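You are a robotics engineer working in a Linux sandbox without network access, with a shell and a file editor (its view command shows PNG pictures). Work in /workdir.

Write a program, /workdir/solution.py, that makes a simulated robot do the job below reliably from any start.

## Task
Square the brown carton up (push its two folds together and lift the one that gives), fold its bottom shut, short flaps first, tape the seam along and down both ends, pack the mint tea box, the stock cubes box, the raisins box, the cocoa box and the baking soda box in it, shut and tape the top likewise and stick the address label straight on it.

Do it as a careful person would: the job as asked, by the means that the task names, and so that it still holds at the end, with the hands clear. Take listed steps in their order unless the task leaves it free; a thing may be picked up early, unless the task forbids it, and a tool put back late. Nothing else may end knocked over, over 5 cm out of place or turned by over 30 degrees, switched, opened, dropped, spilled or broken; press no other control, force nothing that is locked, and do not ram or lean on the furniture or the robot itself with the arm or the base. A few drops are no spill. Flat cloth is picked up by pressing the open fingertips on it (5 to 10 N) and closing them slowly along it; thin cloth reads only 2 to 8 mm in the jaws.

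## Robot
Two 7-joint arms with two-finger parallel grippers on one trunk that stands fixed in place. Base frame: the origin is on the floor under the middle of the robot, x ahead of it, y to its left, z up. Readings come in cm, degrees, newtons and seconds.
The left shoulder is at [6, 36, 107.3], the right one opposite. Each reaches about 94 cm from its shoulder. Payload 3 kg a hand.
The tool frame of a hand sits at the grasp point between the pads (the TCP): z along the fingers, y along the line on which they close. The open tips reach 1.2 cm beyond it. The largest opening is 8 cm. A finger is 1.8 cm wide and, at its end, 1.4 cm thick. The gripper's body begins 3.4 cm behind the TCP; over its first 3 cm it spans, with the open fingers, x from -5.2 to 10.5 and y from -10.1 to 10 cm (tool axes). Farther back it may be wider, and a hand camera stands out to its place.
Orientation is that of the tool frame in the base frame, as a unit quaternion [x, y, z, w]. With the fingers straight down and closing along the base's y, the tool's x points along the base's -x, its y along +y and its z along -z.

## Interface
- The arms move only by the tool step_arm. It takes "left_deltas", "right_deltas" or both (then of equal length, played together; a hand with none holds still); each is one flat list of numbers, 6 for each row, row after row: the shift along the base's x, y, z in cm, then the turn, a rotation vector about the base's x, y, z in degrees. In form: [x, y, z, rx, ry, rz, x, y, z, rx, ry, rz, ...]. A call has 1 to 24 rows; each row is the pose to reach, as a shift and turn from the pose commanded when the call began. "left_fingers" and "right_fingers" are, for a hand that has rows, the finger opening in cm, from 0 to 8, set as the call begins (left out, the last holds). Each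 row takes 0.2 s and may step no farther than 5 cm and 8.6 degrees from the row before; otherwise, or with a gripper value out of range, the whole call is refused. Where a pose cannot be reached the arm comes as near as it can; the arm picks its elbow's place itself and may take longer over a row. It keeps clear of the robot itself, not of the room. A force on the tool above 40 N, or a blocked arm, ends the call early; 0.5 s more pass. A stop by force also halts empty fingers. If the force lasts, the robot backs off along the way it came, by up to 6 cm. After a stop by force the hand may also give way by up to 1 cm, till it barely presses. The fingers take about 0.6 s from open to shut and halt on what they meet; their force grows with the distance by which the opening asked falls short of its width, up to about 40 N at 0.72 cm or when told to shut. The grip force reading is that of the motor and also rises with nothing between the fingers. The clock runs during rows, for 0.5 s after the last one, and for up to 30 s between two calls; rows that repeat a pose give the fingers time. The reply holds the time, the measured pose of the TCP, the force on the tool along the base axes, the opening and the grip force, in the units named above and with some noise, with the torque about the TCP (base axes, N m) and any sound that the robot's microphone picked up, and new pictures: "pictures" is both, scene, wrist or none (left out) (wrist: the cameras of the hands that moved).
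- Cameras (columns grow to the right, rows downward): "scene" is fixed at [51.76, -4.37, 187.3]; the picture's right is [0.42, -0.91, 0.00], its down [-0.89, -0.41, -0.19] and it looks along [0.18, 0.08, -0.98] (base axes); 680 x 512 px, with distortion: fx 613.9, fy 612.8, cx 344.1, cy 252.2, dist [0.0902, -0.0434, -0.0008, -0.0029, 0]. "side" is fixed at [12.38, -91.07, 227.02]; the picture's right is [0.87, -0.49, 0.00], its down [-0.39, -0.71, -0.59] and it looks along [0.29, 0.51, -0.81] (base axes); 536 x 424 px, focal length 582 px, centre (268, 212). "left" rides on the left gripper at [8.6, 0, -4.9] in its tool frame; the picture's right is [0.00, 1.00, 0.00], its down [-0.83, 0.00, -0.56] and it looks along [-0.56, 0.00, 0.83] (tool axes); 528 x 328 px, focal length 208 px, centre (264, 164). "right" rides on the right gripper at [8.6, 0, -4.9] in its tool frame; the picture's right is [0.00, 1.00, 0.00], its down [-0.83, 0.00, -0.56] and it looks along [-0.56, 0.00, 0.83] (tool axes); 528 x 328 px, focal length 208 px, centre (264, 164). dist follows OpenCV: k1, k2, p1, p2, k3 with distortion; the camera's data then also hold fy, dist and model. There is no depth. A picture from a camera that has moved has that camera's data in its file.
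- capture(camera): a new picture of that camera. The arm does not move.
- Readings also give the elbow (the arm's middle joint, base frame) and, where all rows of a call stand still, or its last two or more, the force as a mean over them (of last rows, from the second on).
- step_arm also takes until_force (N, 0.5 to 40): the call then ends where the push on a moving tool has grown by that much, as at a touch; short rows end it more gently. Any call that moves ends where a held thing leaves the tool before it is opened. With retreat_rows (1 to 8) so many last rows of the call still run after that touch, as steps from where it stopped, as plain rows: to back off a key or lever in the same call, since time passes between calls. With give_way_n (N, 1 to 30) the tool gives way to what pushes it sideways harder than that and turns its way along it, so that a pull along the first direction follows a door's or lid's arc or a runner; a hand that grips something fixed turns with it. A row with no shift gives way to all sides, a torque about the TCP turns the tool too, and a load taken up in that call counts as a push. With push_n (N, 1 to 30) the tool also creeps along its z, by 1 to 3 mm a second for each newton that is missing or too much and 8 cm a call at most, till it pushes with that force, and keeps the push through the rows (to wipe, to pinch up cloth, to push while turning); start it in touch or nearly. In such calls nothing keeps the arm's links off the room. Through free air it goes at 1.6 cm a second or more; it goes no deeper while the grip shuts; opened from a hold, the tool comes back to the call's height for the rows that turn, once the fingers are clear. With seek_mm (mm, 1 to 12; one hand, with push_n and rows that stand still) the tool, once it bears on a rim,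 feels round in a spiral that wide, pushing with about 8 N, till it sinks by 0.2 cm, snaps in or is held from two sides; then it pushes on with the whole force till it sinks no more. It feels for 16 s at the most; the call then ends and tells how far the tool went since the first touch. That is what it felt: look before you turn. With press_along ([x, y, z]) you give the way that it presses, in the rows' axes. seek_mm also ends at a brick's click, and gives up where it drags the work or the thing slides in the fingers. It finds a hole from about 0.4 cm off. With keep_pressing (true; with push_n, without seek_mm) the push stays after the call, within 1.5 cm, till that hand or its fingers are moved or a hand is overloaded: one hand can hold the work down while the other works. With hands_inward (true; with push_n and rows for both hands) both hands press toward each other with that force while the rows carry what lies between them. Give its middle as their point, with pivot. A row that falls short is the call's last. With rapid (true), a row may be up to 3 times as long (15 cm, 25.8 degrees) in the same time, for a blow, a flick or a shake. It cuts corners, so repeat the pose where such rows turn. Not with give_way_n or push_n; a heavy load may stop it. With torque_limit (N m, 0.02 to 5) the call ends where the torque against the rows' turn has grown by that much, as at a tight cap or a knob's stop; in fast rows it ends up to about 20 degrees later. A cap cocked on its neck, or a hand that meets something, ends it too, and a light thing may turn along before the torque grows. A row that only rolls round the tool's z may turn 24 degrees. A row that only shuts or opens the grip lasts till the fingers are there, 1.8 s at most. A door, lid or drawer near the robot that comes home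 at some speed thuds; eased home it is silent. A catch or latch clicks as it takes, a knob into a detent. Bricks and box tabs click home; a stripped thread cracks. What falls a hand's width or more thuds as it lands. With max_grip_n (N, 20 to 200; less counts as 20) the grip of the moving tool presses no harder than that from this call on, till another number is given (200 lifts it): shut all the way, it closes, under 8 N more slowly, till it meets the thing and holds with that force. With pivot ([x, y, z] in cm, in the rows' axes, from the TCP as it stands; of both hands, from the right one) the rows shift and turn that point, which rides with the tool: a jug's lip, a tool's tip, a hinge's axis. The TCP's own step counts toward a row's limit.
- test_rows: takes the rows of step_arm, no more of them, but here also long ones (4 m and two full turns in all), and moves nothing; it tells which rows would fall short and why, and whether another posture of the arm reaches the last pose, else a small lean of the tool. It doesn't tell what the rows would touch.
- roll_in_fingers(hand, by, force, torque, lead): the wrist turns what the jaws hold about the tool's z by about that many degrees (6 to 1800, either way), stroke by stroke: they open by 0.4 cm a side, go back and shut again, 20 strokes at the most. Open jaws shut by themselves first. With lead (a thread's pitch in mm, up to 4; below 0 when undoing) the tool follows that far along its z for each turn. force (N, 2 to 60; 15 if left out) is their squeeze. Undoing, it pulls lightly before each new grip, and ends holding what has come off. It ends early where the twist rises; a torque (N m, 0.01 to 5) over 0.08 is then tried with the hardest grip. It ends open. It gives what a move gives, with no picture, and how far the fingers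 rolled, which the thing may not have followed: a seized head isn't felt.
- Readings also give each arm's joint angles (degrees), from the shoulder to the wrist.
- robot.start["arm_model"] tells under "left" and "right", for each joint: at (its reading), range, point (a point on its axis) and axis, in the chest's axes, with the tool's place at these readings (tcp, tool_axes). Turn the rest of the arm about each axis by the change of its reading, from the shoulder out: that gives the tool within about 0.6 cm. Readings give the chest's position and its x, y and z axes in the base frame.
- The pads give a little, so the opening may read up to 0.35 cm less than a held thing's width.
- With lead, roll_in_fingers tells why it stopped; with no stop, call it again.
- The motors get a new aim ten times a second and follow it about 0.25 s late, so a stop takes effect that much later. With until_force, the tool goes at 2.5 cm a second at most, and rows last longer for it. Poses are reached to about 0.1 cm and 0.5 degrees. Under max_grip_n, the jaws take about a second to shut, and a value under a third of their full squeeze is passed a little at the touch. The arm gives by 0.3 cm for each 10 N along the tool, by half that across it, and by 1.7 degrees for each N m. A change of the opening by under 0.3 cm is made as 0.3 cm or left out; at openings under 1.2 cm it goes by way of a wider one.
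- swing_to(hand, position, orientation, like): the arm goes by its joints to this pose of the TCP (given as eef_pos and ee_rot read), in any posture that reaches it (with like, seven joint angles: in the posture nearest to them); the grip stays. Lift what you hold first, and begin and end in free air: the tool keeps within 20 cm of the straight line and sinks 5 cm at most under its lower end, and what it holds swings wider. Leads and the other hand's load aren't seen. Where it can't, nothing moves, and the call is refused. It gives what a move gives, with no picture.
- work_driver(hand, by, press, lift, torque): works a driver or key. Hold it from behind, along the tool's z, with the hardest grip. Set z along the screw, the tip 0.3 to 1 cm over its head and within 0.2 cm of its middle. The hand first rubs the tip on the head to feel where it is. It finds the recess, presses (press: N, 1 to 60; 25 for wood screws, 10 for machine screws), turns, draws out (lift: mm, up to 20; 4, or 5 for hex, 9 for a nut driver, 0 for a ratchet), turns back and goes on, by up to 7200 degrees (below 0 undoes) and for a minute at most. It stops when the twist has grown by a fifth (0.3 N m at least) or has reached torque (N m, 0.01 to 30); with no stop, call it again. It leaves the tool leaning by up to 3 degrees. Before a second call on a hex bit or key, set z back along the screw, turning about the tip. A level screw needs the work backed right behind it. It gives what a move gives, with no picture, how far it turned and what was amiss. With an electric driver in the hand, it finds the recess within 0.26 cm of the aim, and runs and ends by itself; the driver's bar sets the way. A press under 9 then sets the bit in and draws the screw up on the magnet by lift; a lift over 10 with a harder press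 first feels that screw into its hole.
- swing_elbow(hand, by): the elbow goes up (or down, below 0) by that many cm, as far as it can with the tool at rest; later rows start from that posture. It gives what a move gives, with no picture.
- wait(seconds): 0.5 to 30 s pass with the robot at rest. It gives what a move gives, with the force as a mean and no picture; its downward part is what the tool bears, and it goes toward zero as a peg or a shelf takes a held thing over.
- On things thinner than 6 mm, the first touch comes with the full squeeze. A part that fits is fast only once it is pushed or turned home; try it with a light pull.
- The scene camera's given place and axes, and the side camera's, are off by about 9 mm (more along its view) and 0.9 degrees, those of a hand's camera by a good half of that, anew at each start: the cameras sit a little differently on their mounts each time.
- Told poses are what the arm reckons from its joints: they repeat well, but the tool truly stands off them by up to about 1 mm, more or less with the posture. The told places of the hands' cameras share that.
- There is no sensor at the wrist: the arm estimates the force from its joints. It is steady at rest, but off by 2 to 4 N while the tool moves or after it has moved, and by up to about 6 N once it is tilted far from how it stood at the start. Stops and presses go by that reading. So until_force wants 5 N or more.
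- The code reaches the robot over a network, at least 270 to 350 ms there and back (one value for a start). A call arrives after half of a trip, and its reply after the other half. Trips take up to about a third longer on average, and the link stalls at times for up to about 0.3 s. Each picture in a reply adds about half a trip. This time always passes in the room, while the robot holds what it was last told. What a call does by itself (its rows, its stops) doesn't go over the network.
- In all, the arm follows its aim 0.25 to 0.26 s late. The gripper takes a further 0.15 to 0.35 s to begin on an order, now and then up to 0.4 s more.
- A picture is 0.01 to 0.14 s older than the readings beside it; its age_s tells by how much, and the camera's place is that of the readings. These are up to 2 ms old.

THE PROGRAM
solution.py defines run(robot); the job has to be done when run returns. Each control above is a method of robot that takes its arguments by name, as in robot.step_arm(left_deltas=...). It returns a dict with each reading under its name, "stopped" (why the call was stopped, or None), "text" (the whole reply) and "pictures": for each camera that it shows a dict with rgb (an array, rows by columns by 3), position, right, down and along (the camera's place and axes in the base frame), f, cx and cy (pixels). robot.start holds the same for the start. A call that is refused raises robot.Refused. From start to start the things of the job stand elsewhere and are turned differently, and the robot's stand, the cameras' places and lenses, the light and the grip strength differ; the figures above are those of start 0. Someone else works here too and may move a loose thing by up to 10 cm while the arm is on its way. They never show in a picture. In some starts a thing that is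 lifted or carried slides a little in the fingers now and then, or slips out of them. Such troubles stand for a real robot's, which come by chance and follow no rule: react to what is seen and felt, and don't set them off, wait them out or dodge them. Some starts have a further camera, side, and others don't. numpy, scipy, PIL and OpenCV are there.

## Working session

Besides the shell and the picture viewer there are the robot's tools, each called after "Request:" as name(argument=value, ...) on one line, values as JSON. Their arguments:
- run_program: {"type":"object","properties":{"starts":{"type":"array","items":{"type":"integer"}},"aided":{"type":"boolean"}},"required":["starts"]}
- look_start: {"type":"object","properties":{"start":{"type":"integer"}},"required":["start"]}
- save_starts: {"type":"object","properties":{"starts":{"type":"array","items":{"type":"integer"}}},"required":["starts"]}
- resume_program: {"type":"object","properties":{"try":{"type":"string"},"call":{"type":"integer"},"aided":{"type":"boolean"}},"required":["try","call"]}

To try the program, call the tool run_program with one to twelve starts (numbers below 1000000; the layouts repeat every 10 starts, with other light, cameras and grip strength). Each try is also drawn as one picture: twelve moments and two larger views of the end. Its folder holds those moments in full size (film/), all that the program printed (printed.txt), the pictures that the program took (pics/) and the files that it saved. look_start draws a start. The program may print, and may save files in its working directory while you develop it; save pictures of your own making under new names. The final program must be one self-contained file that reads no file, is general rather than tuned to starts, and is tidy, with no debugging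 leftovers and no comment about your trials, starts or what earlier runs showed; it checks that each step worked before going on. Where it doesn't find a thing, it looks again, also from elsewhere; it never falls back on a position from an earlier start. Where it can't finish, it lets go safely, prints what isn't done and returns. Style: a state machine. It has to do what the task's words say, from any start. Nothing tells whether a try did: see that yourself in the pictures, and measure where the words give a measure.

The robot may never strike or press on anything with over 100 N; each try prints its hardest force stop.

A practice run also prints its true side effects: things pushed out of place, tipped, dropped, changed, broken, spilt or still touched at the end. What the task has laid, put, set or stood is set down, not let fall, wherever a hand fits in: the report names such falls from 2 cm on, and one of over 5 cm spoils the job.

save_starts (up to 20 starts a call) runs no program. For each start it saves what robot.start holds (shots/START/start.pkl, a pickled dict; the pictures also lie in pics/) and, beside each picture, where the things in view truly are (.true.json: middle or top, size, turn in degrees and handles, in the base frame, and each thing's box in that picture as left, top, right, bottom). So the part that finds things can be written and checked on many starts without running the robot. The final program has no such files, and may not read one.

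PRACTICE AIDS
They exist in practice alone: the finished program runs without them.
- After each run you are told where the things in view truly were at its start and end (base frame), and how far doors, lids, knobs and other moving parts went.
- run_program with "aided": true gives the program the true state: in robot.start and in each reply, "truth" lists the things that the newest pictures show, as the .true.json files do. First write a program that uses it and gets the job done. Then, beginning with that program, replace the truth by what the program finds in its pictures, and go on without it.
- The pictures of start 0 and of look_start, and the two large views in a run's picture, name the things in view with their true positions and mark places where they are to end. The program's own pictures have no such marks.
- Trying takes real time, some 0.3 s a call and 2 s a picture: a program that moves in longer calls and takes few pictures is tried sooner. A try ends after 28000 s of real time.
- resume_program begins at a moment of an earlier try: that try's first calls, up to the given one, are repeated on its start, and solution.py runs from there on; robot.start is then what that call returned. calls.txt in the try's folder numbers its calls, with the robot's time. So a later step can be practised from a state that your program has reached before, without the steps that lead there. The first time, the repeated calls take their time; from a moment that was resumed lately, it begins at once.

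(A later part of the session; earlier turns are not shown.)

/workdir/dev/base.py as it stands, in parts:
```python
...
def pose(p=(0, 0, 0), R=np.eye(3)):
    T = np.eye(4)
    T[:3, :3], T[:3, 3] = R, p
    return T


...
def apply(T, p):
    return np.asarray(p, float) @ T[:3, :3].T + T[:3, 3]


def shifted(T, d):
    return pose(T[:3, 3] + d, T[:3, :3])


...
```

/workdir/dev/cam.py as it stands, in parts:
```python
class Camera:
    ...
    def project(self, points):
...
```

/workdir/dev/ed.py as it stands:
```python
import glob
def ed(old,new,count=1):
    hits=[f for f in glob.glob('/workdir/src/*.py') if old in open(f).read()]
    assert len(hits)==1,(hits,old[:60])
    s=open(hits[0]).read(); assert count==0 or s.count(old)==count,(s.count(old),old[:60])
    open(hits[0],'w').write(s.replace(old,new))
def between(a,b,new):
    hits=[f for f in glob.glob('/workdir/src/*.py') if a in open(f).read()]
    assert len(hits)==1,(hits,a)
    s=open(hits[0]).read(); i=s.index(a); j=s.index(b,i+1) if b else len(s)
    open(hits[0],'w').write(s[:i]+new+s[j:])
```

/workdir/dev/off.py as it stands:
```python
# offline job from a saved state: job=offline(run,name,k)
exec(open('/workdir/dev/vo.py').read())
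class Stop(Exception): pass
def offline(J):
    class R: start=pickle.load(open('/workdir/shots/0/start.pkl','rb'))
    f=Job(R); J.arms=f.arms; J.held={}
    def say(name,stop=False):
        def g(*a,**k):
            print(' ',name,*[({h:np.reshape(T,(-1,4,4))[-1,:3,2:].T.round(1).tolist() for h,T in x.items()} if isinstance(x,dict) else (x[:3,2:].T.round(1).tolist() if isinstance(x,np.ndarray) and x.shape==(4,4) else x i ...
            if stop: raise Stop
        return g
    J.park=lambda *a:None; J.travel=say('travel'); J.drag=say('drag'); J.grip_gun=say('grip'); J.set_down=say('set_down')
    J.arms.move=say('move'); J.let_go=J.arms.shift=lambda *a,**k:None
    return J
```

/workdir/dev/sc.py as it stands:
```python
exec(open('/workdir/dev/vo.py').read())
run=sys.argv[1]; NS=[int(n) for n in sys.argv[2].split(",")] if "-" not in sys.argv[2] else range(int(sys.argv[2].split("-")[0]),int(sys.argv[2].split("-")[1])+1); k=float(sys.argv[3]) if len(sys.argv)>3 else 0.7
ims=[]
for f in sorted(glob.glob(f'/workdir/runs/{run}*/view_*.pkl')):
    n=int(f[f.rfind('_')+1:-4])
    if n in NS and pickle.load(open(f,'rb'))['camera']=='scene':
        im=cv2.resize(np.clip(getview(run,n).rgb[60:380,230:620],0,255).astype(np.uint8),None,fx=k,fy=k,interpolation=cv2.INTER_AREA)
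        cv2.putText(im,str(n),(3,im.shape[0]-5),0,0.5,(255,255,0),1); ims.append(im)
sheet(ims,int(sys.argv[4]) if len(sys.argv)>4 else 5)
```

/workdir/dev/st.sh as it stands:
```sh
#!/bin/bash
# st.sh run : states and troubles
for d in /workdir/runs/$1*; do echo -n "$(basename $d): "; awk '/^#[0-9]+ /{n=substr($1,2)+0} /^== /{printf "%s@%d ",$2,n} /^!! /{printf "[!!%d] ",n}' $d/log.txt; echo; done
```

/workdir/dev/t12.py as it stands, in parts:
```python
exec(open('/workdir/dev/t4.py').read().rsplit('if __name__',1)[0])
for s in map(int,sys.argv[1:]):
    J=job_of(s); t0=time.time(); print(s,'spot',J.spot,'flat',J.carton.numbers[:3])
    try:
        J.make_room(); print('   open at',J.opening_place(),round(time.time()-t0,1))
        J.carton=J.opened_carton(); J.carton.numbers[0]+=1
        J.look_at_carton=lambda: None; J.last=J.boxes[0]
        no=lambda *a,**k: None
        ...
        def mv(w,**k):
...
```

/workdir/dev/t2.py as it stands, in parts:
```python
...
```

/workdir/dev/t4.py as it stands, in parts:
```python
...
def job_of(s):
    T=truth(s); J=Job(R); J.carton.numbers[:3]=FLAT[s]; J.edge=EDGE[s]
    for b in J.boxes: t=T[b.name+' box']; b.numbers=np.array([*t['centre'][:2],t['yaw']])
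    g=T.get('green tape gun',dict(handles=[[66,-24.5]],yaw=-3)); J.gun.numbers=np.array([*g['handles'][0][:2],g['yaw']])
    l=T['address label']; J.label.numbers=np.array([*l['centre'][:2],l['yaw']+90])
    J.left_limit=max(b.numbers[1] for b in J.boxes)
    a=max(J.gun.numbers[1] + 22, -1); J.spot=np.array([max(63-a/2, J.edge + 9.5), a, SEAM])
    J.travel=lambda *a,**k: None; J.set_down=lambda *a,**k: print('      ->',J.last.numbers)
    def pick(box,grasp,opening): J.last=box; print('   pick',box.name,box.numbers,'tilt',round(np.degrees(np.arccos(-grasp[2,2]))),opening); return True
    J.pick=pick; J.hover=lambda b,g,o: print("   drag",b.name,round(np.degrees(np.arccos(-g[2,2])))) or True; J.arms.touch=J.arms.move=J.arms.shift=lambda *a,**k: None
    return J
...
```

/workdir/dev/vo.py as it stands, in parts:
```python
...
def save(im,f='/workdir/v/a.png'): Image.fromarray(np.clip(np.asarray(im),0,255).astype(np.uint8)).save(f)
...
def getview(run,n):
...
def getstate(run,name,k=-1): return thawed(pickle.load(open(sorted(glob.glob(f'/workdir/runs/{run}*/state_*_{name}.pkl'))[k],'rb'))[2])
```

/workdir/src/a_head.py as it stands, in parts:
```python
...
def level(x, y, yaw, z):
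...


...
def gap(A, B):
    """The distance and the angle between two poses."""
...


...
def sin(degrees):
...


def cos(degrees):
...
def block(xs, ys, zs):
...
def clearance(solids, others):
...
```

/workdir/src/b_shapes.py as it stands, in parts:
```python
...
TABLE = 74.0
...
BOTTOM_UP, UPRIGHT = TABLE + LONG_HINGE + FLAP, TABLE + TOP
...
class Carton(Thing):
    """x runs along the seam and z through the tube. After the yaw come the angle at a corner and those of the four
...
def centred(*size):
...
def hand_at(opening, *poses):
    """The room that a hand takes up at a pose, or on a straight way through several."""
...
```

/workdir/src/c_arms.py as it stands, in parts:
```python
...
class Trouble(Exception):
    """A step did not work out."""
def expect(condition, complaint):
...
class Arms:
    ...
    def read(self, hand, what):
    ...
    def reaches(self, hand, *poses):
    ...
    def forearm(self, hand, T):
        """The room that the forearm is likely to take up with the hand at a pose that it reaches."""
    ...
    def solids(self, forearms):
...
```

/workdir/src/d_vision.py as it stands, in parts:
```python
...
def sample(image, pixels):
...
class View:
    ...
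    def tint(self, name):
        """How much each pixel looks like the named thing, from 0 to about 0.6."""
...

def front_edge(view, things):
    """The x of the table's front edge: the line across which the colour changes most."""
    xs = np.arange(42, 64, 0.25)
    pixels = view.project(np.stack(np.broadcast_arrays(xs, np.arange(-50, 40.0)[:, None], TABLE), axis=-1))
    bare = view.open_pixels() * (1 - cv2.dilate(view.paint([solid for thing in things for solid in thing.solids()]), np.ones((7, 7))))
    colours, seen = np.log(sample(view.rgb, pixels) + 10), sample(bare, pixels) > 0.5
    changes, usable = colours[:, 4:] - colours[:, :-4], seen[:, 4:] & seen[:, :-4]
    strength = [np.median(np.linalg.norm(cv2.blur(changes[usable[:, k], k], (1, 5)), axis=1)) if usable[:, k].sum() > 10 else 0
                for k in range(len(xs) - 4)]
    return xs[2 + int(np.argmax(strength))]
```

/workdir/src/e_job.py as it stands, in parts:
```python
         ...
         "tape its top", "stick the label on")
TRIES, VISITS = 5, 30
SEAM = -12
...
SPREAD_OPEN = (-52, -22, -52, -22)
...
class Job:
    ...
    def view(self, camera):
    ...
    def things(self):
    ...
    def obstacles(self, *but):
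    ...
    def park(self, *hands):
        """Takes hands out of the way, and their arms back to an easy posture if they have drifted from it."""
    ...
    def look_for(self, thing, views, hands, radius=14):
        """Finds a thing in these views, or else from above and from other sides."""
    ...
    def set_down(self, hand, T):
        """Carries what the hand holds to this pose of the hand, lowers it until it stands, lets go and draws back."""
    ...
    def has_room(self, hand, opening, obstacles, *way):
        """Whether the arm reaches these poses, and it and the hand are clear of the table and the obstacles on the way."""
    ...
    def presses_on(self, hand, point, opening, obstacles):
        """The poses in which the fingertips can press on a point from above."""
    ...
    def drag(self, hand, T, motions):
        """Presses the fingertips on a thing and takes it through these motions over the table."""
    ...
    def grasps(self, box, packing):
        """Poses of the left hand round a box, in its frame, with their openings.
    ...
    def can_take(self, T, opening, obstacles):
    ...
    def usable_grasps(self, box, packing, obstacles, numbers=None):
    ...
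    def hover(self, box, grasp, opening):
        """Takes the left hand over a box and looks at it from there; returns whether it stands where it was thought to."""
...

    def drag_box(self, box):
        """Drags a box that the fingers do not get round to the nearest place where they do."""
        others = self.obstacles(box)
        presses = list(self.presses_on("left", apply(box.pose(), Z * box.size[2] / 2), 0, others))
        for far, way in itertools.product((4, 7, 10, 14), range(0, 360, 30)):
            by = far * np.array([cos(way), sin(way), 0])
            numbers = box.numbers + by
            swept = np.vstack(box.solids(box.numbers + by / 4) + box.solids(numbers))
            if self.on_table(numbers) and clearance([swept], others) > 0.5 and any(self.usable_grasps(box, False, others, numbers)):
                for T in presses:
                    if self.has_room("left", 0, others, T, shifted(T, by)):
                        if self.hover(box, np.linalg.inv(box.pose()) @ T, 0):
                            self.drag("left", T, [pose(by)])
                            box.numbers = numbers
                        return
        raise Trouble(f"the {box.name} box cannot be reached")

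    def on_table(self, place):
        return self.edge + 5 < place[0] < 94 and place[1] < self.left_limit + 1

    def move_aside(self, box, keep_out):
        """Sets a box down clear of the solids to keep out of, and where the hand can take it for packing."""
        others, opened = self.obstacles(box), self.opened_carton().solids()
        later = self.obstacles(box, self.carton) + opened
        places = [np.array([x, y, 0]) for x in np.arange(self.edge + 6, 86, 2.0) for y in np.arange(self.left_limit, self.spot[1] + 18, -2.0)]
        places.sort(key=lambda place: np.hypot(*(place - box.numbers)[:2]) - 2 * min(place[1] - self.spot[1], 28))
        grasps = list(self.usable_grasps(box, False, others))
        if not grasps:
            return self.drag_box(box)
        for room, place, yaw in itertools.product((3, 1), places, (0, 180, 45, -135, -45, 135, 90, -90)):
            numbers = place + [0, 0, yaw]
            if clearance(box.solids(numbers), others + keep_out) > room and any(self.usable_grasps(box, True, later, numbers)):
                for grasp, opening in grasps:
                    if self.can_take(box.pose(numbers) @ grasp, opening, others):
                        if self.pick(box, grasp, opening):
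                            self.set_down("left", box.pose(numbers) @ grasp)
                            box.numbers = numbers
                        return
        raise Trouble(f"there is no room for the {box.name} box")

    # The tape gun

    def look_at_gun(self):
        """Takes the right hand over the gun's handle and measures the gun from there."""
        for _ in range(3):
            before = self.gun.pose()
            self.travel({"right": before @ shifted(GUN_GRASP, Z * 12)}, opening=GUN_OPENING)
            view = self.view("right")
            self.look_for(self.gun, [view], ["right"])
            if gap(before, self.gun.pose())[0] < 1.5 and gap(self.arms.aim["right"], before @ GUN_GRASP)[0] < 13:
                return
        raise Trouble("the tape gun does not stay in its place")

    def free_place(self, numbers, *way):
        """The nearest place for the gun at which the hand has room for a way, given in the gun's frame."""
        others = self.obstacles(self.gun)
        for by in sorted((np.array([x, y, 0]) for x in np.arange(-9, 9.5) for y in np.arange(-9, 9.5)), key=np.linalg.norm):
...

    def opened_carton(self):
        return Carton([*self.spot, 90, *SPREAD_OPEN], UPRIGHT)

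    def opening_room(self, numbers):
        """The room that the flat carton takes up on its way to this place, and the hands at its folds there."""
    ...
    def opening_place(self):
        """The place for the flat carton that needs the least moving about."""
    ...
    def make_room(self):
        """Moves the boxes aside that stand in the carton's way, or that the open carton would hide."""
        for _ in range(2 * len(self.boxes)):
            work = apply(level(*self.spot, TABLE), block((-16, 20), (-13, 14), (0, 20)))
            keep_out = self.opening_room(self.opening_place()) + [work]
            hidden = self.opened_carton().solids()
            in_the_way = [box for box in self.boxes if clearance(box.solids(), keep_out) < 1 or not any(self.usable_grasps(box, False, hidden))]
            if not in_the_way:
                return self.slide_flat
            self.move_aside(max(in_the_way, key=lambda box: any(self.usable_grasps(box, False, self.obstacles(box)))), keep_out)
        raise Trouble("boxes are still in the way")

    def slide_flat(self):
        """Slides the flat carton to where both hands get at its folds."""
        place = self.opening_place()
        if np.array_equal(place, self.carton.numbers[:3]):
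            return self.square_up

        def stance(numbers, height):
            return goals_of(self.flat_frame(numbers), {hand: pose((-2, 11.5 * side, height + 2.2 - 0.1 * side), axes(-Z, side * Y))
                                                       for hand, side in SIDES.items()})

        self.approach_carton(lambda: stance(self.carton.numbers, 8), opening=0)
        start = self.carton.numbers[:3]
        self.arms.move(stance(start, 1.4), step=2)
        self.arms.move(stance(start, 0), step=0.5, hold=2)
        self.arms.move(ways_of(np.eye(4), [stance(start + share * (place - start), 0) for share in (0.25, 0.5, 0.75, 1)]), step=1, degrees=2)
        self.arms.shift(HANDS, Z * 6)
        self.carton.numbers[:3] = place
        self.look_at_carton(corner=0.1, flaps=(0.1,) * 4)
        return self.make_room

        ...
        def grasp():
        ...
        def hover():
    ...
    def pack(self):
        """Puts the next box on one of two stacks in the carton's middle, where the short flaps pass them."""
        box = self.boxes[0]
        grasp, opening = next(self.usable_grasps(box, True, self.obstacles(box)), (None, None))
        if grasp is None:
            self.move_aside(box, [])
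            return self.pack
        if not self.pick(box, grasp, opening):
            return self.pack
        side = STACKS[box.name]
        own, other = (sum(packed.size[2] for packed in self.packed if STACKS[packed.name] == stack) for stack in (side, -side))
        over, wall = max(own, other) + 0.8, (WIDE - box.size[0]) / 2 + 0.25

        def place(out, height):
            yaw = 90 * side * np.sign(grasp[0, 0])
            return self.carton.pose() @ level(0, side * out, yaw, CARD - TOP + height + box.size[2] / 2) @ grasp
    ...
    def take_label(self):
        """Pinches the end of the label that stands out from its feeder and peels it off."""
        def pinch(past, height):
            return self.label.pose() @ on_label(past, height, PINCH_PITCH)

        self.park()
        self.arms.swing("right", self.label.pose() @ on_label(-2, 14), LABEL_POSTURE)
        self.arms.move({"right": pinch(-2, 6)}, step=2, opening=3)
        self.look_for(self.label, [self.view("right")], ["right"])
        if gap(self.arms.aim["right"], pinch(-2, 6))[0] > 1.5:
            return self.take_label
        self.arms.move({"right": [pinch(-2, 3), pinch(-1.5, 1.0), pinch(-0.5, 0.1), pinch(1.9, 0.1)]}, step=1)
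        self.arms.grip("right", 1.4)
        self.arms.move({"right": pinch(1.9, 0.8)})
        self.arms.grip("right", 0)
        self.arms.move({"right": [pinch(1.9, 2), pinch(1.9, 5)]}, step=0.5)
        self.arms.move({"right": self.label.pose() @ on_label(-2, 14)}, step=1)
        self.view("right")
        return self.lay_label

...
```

View /workdir/v/a.png

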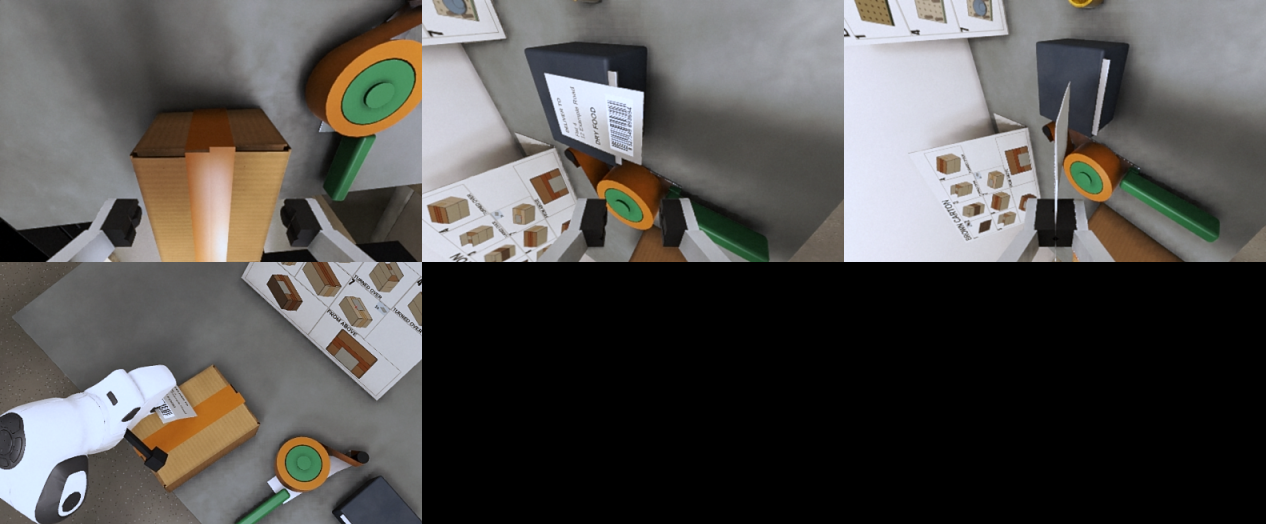

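```bash
cd /workdir/dev; python3 - <<'E'
from ed import *
ed('''        self.look_for(self.label, [self.view("right")], ["right"])
        if gap(self.arms.aim["right"], pinch(-2, 6))[0] > 1.5:''','''        before = self.view("right")
        self.look_for(self.label, [before], ["right"])
        if gap(self.arms.aim["right"], pinch(-2, 6))[0] > 1.5:''')
ed('''        self.view("right")
        return self.lay_label
''','''        expect(whiteness(self.label, self.view("right")) < 0.6 * whiteness(self.label, before), "the label is still on its feeder")
        self.park("right")
        return self.lay_label
''')
ed('''def front_edge(view''','''def whiteness(label, view):
    """How white the place is where the label lay."""
    return np.median(sample(view.tint("white"), view.project(apply(label.pose(), block(range(0, 5), range(-3, 4), [0])))))


def front_edge(view''')
E
python3 - <<'E'
exec(open('/workdir/dev/vo.py').read())
for r,a,b in (('089_start31',449,456),('089_start33',431,438)):
    A,B=getview(r,a),getview(r,b); L=B.job.label; print(whiteness(L,A),whiteness(L,B))
E
sed -i 's/J.arms.touch=J.arms.move=/J.drag=J.arms.touch=J.arms.move=/' t4.py
nproc; for l in 0 1 2 3 4 5 6 7 8 9; do (python3 t12.py $l > /tmp/t12_$l.txt 2>&1 &) ; done; sleep 100; cat /tmp/t12_?.txt | cut -c1-110
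```

```text
0.73429203 0.20809475
0.7609526 0.20410791
2
0 spot [ 65.75  -1.   -12.  ] flat [ 70.85   1.9  -13.  ]
   open at [65.75  2.    0.  ] 3.1
   pick mint tea [ 76.3  29.6 160. ] tilt 0 7.5
   pick mint tea [76.25 28.8   0.  ] tilt 26 7.5
   pick stock cubes [ 65.1  37.7 131. ] tilt 26 6.8
   drag raisins 40
   pick raisins [ 89.8  38.  -46. ] tilt 40 6.6
   pick raisins [76.25 28.8   0.  ] tilt 26 6.6
   pick cocoa [76.9 38.8 24. ] tilt 26 7.0
   pick baking soda [88.9 29.  17. ] tilt 26 6.6
   packed 13.9
1 spot [ 61.    4.3 -12. ] flat [71.  8.  0.]
   pick mint tea [ 83.2  30.3 168. ] tilt 0 8
      -> [ 83.2  30.3 168. ]
   open at [61. 10.  0.] 11.7
   pick mint tea [73.5 45.1 90. ] tilt 26 7.5
   pick stock cubes [ 59.7  45.1 111. ] tilt 26 6.8
   pick raisins [ 69.4  36.4 167. ] tilt 26 6.6
   pick cocoa [ 82.6  39.1 175. ] tilt 26 7.0
   pick baking soda [ 89.3  21.3 -49. ] tilt 50 6.6
   pick baking soda [85.5 33.1  0. ] tilt 26 6.6
   packed 14.0
2 spot [ 65.75  -1.   -12.  ] flat [70.45 -9.   20.  ]
   pick stock cubes [63.5 16.4 -5. ] tilt 0 6.8
      -> [63.5 16.4 -5. ]
   open at [69.75 -6.    0.  ] 13.2
   pick mint tea [ 75.6  26.7 -86. ] tilt 26 7.5
   pick stock cubes [64.25 20.9  90.  ] tilt 26 6.8
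   pick raisins [65.  30.9 44. ] tilt 26 6.6
   pick cocoa [92.5 30.8 11. ] tilt 26 7.0
   pick baking soda [ 88.5  19.9 106. ] tilt 50 6.6
   pick baking soda [ 84.25  26.9  180.  ] tilt 26 6.6
   packed 15.1
3 spot [ 61.    5.8 -12. ] flat [71. 13.  0.]
   pick mint tea [  57.7   35.3 -165. ] tilt 0 7.5
      -> [  57.7   35.3 -165. ]
   open at [63. 12.  0.] 11.1
   pick mint tea [73.5 50.3  0. ] tilt 26 7.5
   pick stock cubes [  62.7   50.3 -129. ] tilt 26 6.8
   pick raisins [ 88.7  26.  -89. ] tilt 40 8
   pick raisins [  85.5   34.3 -135. ] tilt 0 6.6
   pick raisins [85.5 34.3  0. ] tilt 26 6.6
   pick cocoa [  69.6   39.8 -124. ] tilt 26 7.0
   pick baking soda [  84.    48.5 -159. ] tilt 26 6.6
   packed 15.1
4 spot [ 62.6   0.8 -12. ] flat [65.   8.6 -4. ]
   pick raisins [84.2  9.3 16. ] tilt 28 8
      -> [84.2  9.3 16. ]
   open at [65.   8.6 -4. ] 7.4
   pick mint tea [86.2 22.9 31. ] tilt 28 8
   pick mint tea [85.5 23.8  0. ] tilt 26 7.5
   pick stock cubes [ 67.4  44.1 -78. ] tilt 26 6.8
   pick raisins [83.5 33.8 90. ] tilt 26 6.6
   pick cocoa [  78.7   45.8 -113. ] tilt 26 7.0
   pick baking soda [ 91.5  34.9 -95. ] tilt 40 8
   pick baking soda [  85.5   35.8 -135. ] tilt 26 6.6
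   packed 13.2
5 spot [ 63.5  -1.  -12. ] flat [71.  3.  0.]
   open at [63.5  2.   0. ] 2.2
   pick mint tea [62.8 29.2  9. ] tilt 26 7.5
   pick stock cubes [54.2 34.7 86. ] tilt 26 6.8
   pick raisins [75.8 28.9 68. ] tilt 26 6.6
   pick cocoa [81.  42.4 73. ] tilt 26 7.0
   pick baking soda [ 87.4  31.5 -64. ] tilt 26 6.6
   packed 2.6
6 spot [ 63.5  -1.  -12. ] flat [65.8  4.2  8. ]
   pick mint tea [ 60.7  31.1 122. ] tilt 0 7.5
      -> [ 60.7  31.1 122. ]
   open at [63.5  6.   0. ] 9.1
   pick mint tea [81.5 37.6 90. ] tilt 26 7.5
   pick stock cubes [  58.1   41.6 -165. ] tilt 26 6.8
   pick raisins [73.4 32.3 95. ] tilt 26 6.6
   pick cocoa [  70.2   41.3 -153. ] tilt 26 7.0
   pick baking soda [86.9 29.4 37. ] tilt 26 6.6
   packed 9.4
7 spot [ 65.75  -1.   -12.  ] flat [69.9  3.6 12. ]
   open at [67.75  4.    0.  ] 2.7
   pick mint tea [63.6 31.1 95. ] tilt 26 7.5
   drag stock cubes 40
   pick stock cubes [88.8 29.  89. ] tilt 15 8
   pick stock cubes [68.25 29.8  90.  ] tilt 26 6.8
   pick raisins [77.1 30.  73. ] tilt 26 6.6
   pick cocoa [ 74.3  39.8 -95. ] tilt 26 7.0
   pick baking soda [  92.9   38.8 -155. ] tilt 26 6.6
   packed 15.3
8 spot [ 63.45  -0.9  -12.  ] flat [71.  3.  0.]
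   pick mint tea [ 67.2  27.9 135. ] tilt 0 8
      -> [ 67.2  27.9 135. ]
   pick baking soda [55.1 16.6 72. ] tilt 0 8
      -> [55.1 16.6 72. ]
   open at [69.45  6.    0.  ] 15.6
   pick mint tea [59.5 39.6  0. ] tilt 26 7.5
   pick stock cubes [90.6 25.7 81. ] tilt 28 8
   pick stock cubes [85.5 23.6 90. ] tilt 26 6.8
   pick raisins [ 58.2  30.1 -82. ] tilt 26 6.6
   pick cocoa [  71.9   39.6 -143. ] tilt 26 7.0
   pick baking soda [81.5 33.6  0. ] tilt 26 6.6
   packed 16.6
9 spot [ 63.5  -1.  -12. ] flat [71. -2.  0.]
   open at [67.5  0.   0. ] 2.5
   drag mint tea 28
   pick mint tea [91.76 28.6   0.  ] tilt 26 7.5
   pick stock cubes [ 63.3  37.8 -98. ] tilt 26 6.8
   pick raisins [ 73.5  26.  -38. ] tilt 0 6.6
   pick raisins [73.5 27.8  0. ] tilt 26 6.6
   pick cocoa [ 83.9  36.7 -64. ] tilt 26 7.0
   pick baking soda [ 89.7  19.  -88. ] tilt 40 8
   pick baking soda [  85.5   27.8 -135. ] tilt 26 6.6
   packed 14.4
```

```bash
cd /workdir/dev; ./st.sh 089_start32 | cut -c1-500; python3 - <<'E'
exec(open('/workdir/dev/off.py').read())
for k in (0,1,2):
    J=offline(getstate('089_start32','make_room',k)); print(J.carton.numbers[:3],J.spot,J.left_limit,J.edge,[(b.name,b.numbers) for b in J.boxes])
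    def pick(box,grasp,opening): print('   pick',box.name,box.numbers,'tilt',round(np.degrees(np.arccos(-grasp[2,2]))),opening); return True
    J.pick=pick; J.hover=lambda *a:True
    try: print(J.opening_place()); J.make_room()
    except Trouble as e: print(e)
E
python3 sc.py 089_start32 1-40 0.8 3
```

```text
089_start32: survey@0 make_room@14 [!!24] make_room@26 [!!26] make_room@27 [!!27] make_room@28 [!!28] 
[70.28 -9.17 19.52] [ 65.5  -1.  -12. ] 30.307826937330873 56.0 [('mint tea', array([75.71, 26.16, 93.62])), ('stock cubes', array([63.72, 16.04, -4.34])), ('raisins', array([65.3 , 30.31, 44.92])), ('cocoa', array([92.42, 30.22, 10.32])), ('baking soda', array([ 88.61,  19.18, 106.4 ]))]
[69.5 -6.   0. ]
   pick stock cubes [63.72 16.04 -4.34] tilt 0 6.8
  set_down left [[0.0, 0.0, -1.0], [64.0, 20.3, 76.6]]
there is no room for the baking soda box
[70.28 -9.17 19.52] [ 65.5  -1.  -12. ] 30.307826937330873 56.0 [('mint tea', array([75.71, 26.16, 93.62])), ('stock cubes', array([64.  , 20.31, 45.  ])), ('raisins', array([65.3 , 30.31, 44.92])), ('cocoa', array([92.42, 30.22, 10.32])), ('baking soda', array([ 88.61,  19.18, 106.4 ]))]
[69.5 -6.   0. ]
there is no room for the baking soda box
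[70.28 -9.17 19.52] [ 65.5  -1.  -12. ] 30.307826937330873 56.0 [('mint tea', array([75.71, 26.16, 93.62])), ('stock cubes', array([64.  , 20.31, 45.  ])), ('raisins', array([65.3 , 30.31, 44.92])), ('cocoa', array([92.42, 30.22, 10.32])), ('baking soda', array([ 88.61,  19.18, 106.4 ]))]
[69.5 -6.   0. ]
there is no room for the baking soda box
```

```bash
cd /workdir/dev; python3 - <<'E'
exec(open('/workdir/dev/off.py').read())
J=offline(getstate('089_start32','make_room',1))
box=J.boxes[-1]; hidden=J.opened_carton().solids()
for g,o in J.grasps(box,False):
    T=box.pose()@g; way=(T,shifted(T,Z*22))
    if J.arms.reaches('left',T):
        r=J.arms.reaches('left',way[1])
        print(round(np.degrees(np.arccos(-g[2,2]))),T[:3,2],o,r,[round(clearance([s],hidden),1) for s in hand_at(o,*way)],round(clearance([J.arms.forearm('left',T)],hidden),1),round(np.vstack(hand_at(o,T))[:,2].min()-TABLE,1), round(clearance(hand_at(o,*way),J.obstacles(box,J.carton)),1))
print([T[:3,2] for T in J.presses_on('left',apply(box.pose(), Z * box.size[2] / 2),0,hidden)])
E
python3 - <<'E'
from PIL import Image
import glob
ims=[Image.open(f'/workdir/shots/{s}/pics/'+[f.split('/')[-1] for f in glob.glob(f'/workdir/shots/{s}/pics/*scene.png')][0]).resize((510,384)) for s in (2,0,7,4)]
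M=Image.new('RGB',(1020,768))
for k,i in enumerate(ims): M.paste(i,(k%2*510,k//2*384))
M.save('/workdir/v/a.png')
E
```

```text
28 [ 0.45  0.13 -0.88] 8 True [13.1, 8.7, 3.5, 5.0, 15.0, 0.3] 0.0 0.9 2.9
40 [ 0.62  0.18 -0.77] 8 True [12.7, 8.1, 1.7, 4.5, 12.6, 0.0] 0.7 0.7 1.8
50 [ 0.73  0.22 -0.64] 8 True [12.4, 7.6, 0.6, 4.2, 10.6, 0.0] 3.7 0.6 0.4
[array([ 0.33, -0.33, -0.88]), array([ 0.45, -0.45, -0.77]), array([ 0.24, -0.6 , -0.77])]
```

View /workdir/v/a.png

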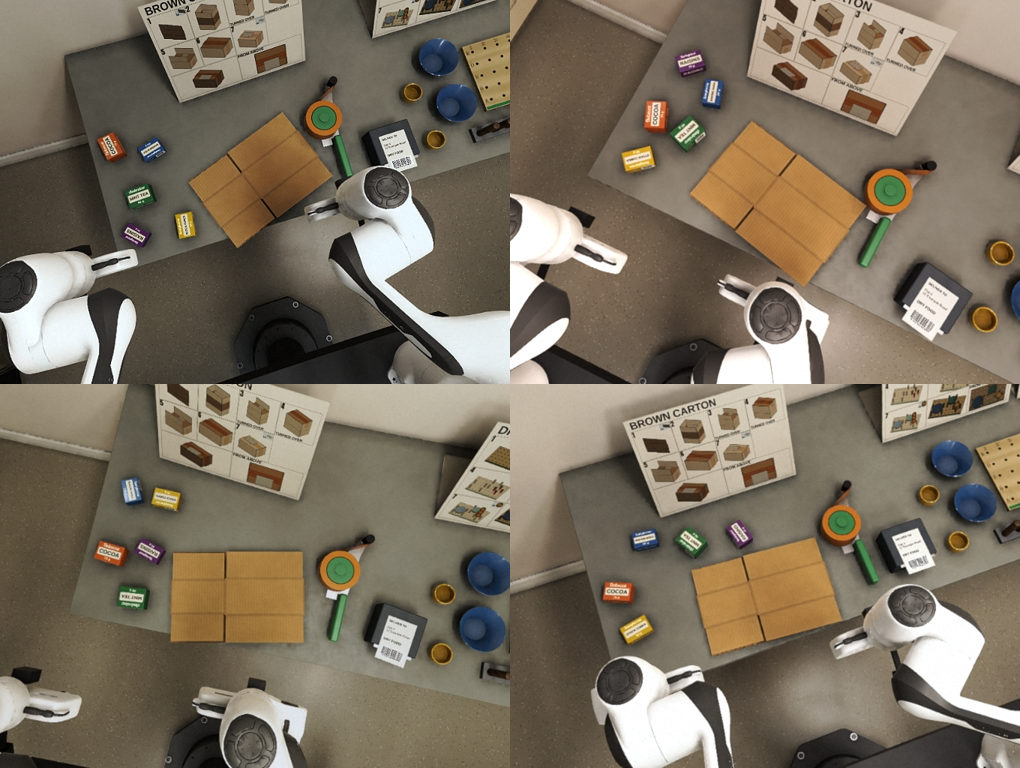

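```bash
cd /workdir/dev; python3 - <<'E'
from ed import *
between('    def drag_box(self, box):','    # The tape gun','''    def on_table(self, place):
        return self.edge + 5 < place[0] < 94 and place[1] < self.left_limit + 1

    def drag_box(self, box):
        """Drags a box to the nearest place where the fingers get round it; returns whether there is a way."""
        others = self.obstacles(box)
        presses = list(self.presses_on("left", apply(box.pose(), Z * box.size[2] / 2), 0, others))
        for far, way in itertools.product((4, 7, 10, 14), range(0, 360, 30)):
            by = far * np.array([cos(way), sin(way), 0])
            numbers = box.numbers + by
            swept = np.vstack(box.solids(box.numbers + by / 4) + box.solids(numbers))
            if presses and self.on_table(numbers) and clearance([swept], others) > 0.5 and any(self.usable_grasps(box, False, others, numbers)):
                for T in presses:
                    if self.has_room("left", 0, others, T, shifted(T, by)):
                        if self.hover(box, np.linalg.inv(box.pose()) @ T, 0):
                            self.drag("left", T, [pose(by)])
                            box.numbers = numbers
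                        return True
        return False

    def move_aside(self, box, keep_out):
        """Sets a box down clear of some solids and where the hand can take it for packing; returns whether there is a way."""
        others, opened = self.obstacles(box), self.opened_carton().solids()
        later = self.obstacles(box, self.carton) + opened
        places = [np.array([x, y, 0]) for x in np.arange(self.edge + 6, 86, 2.0) for y in np.arange(self.left_limit, self.spot[1] + 18, -2.0)]
        places.sort(key=lambda place: np.hypot(*(place - box.numbers)[:2]) - 2 * min(place[1] - self.spot[1], 28))
        grasps = list(self.usable_grasps(box, False, others))
        for room, place, yaw in itertools.product((3, 1), places if grasps else (), (0, 180, 45, -135, -45, 135, 90, -90)):
            numbers = place + [0, 0, yaw]
            if clearance(box.solids(numbers), others + keep_out) > room and any(self.usable_grasps(box, True, later, numbers)):
                for grasp, opening in grasps:
                    if self.can_take(box.pose(numbers) @ grasp, opening, others):
                        if self.pick(box, grasp, opening):
                            self.set_down("left", box.pose(numbers) @ grasp)
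                            box.numbers = numbers
                        return True
        return False

''')
between('''        """Moves the boxes aside that stand in the carton's way, or''','    def slide_flat','''        """Moves a box aside that stands in the carton's way, or that the open carton would hide."""
        work = apply(level(*self.spot, TABLE), block((-16, 20), (-13, 14), (0, 20)))
        keep_out, opened = self.opening_room(self.opening_place()) + [work], self.opened_carton().solids()
        in_the_way = [box for box in self.boxes if clearance(box.solids(), keep_out) < 1]
        hidden = [box for box in self.boxes if not any(self.usable_grasps(box, False, opened))]
        if any(self.move_aside(box, keep_out) for box in in_the_way + hidden) or any(map(self.drag_box, in_the_way)):
            return self.make_room
        expect(not in_the_way, "there is no room for the boxes")
        return self.slide_flat

''')
ed('''            self.move_aside(box, [])
            return self.pack
''','''            around = [apply(box.pose(), centred(24, 24, 4))]
            expect(self.move_aside(box, []) or self.drag_box(box)
                   or any(self.move_aside(other, around) for other in self.boxes[1:] if clearance(other.solids(), around) < 1),
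                   f"the {box.name} box cannot be reached")
            return self.pack
''')
E
cat > t33.py <<'E'
# Monte-Carlo of the box planner: t33.py seed count
exec(open('/workdir/dev/t4.py').read().rsplit('if __name__',1)[0])
import io,contextlib
rng=np.random.default_rng(int(sys.argv[1]))
for n in range(int(sys.argv[2])):
    s=n%10; J=job_of(s); t0=time.time(); d=np.r_[rng.normal(0,0.6,2),0]
    for t in J.things(): t.numbers[:3]+=d+rng.normal(0,1,3)*[0.2,0.2,1]
    J.edge+=d[0]; J.left_limit+=d[1]; a=max(J.gun.numbers[1] + 22, -1); J.spot=np.array([max(63-a/2, J.edge + 9.5), a, SEAM])
    what=''
    if n>=10:
        b=J.boxes[rng.integers(5)]
        for _ in range(50):
            a=rng.uniform(0,360); nb=b.numbers+[*(rng.uniform(4,10)*np.array([cos(a),sin(a)])),rng.uniform(-20,20)]
            if J.edge+4<nb[0]<95 and nb[1]<J.left_limit+1 and clearance(b.solids(nb),J.obstacles(b))>0.8: b.numbers=nb; what=f'{b.name} {nb}'; break
    out=io.StringIO(); res='ok'
    with contextlib.redirect_stdout(out):
      try:
        k=0
        while J.make_room()==J.make_room and k<12: k+=1
        if k==12: raise Trouble('loop')
        J.carton=J.opened_carton(); J.carton.numbers+=rng.normal(0,1,8)*[1,0.7,2,1,4,4,4,4]
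        J.look_at_carton=lambda: None; J.last=J.boxes[0]
        no=lambda *a,**k: None
        J.set_down=J.view=J.look_for=J.approach_carton=J.let_go=J.arms.touch=no; J.holds=lambda h: True
        def mv(w,**k):
            T=np.reshape(w['left'],(-1,4,4))[-1]; J.arms.at=lambda h: T
            if not J.arms.reaches('left',T): raise Trouble('UNREACHED')
        J.arms.move=mv
        k=0
        while J.boxes and k<16: k+=1; J.pack()
        if J.boxes: raise Trouble('pack loop')
      except Trouble as e: res=str(e)
    o=out.getvalue(); print(n,res,o.count('pick')-5,o.count('drag'),round(time.time()-t0),what if res!='ok' else '',flush=True)
E
(python3 t33.py 1 40 > /tmp/mc1.txt 2>&1 &); (python3 t33.py 2 40 > /tmp/mc2.txt 2>&1 &); sleep 240; paste /tmp/mc1.txt /tmp/mc2.txt
```

```text
0 ok 2 1 6 	0 ok 2 1 3 
1 ok 2 0 3 	1 ok 2 0 3 
2 ok 1 0 3 	2 ok 2 1 10 
3 ok 2 0 3 	3 ok 2 0 3 
4 ok 3 0 3 	4 ok 3 0 3 
5 ok 0 0 0 	5 ok 0 0 0 
6 ok 1 0 2 	6 ok 1 0 2 
7 ok 2 1 5 	7 ok 2 1 5 
8 ok 3 0 4 	8 ok 3 0 4 
9 ok 3 1 4 	9 ok 2 1 3 
10 ok 4 0 9 	10 ok 2 1 3 
11 ok 2 0 4 	11 ok 2 0 2 
12 the baking soda box cannot be reached 0 0 9 baking soda [92.2  16.   92.11]	12 ok 1 0 3 
13 ok 3 0 6 	13 ok 2 0 3 
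14 ok 3 0 3 	14 pack loop 12 0 9 stock cubes [ 62.93  43.26 -90.51]
15 ok 2 0 2 	15 ok 1 0 1 
16 ok 2 0 3 	16 ok 2 0 2 
17 ok 2 0 2 	17 ok 1 0 1 
18 ok 3 0 4 	18 ok 3 0 5 
19 ok 2 1 3 	19 ok 2 0 3 
20 ok 5 1 8 	20 ok 3 1 4 
21 ok 2 1 6 	21 ok 2 0 2 
22 ok 4 0 12 	22 the baking soda box cannot be reached 0 0 5 baking soda [94.45 12.72 94.44]
23 ok 2 0 4 	23 ok 2 0 3 
24 ok 3 0 3 	24 ok 3 0 3 
25 ok 1 0 1 	25 ok 1 0 1 
26 ok 1 0 2 	26 ok 2 0 5 
27 ok 3 1 8 	27 the stock cubes box cannot be reached -3 0 4 stock cubes [94.98 22.06 96.08]
28 ok 4 0 3 	28 ok 3 0 5 
29 ok 2 1 3 	29 ok 2 1 4 
30 ok 2 1 4 	30 ok 2 1 3 
31 ok 2 0 2 	31 the baking soda box cannot be reached 0 0 4 baking soda [ 94.06  23.58 -56.25]
32 ok 1 0 2 	32 ok 1 0 2 
33 ok 2 0 3 	33 ok 3 0 4 
34 pack loop 12 0 8 baking soda [ 90.17  31.71 -76.35]	34 ok 3 0 3 
35 ok 1 0 1 	35 ok 1 0 1 
36 ok 1 0 2 	36 ok 1 0 2 
37 ok 2 0 3 	37 ok 1 1 2 
38 ok 3 0 4 	38 ok 4 0 5 
39 ok 3 0 2 	39 ok 2 0 1 
```

```bash
cd /workdir/dev; python3 - <<'E'
from ed import *
ed('''    def opened_carton(self):
        return Carton([*self.spot, 90, *SPREAD_OPEN], UPRIGHT)
''','''    def opened_carton(self):
        """The carton as it stands, or will stand, for packing."""
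        return self.carton if self.carton.height == UPRIGHT else Carton([*self.spot, 90, *SPREAD_OPEN], UPRIGHT)
''')
ed('TRIES, VISITS = 5, 30','TRIES, VISITS = 5, 40')
E
./build.py quiet
```

```text
(no output)
```

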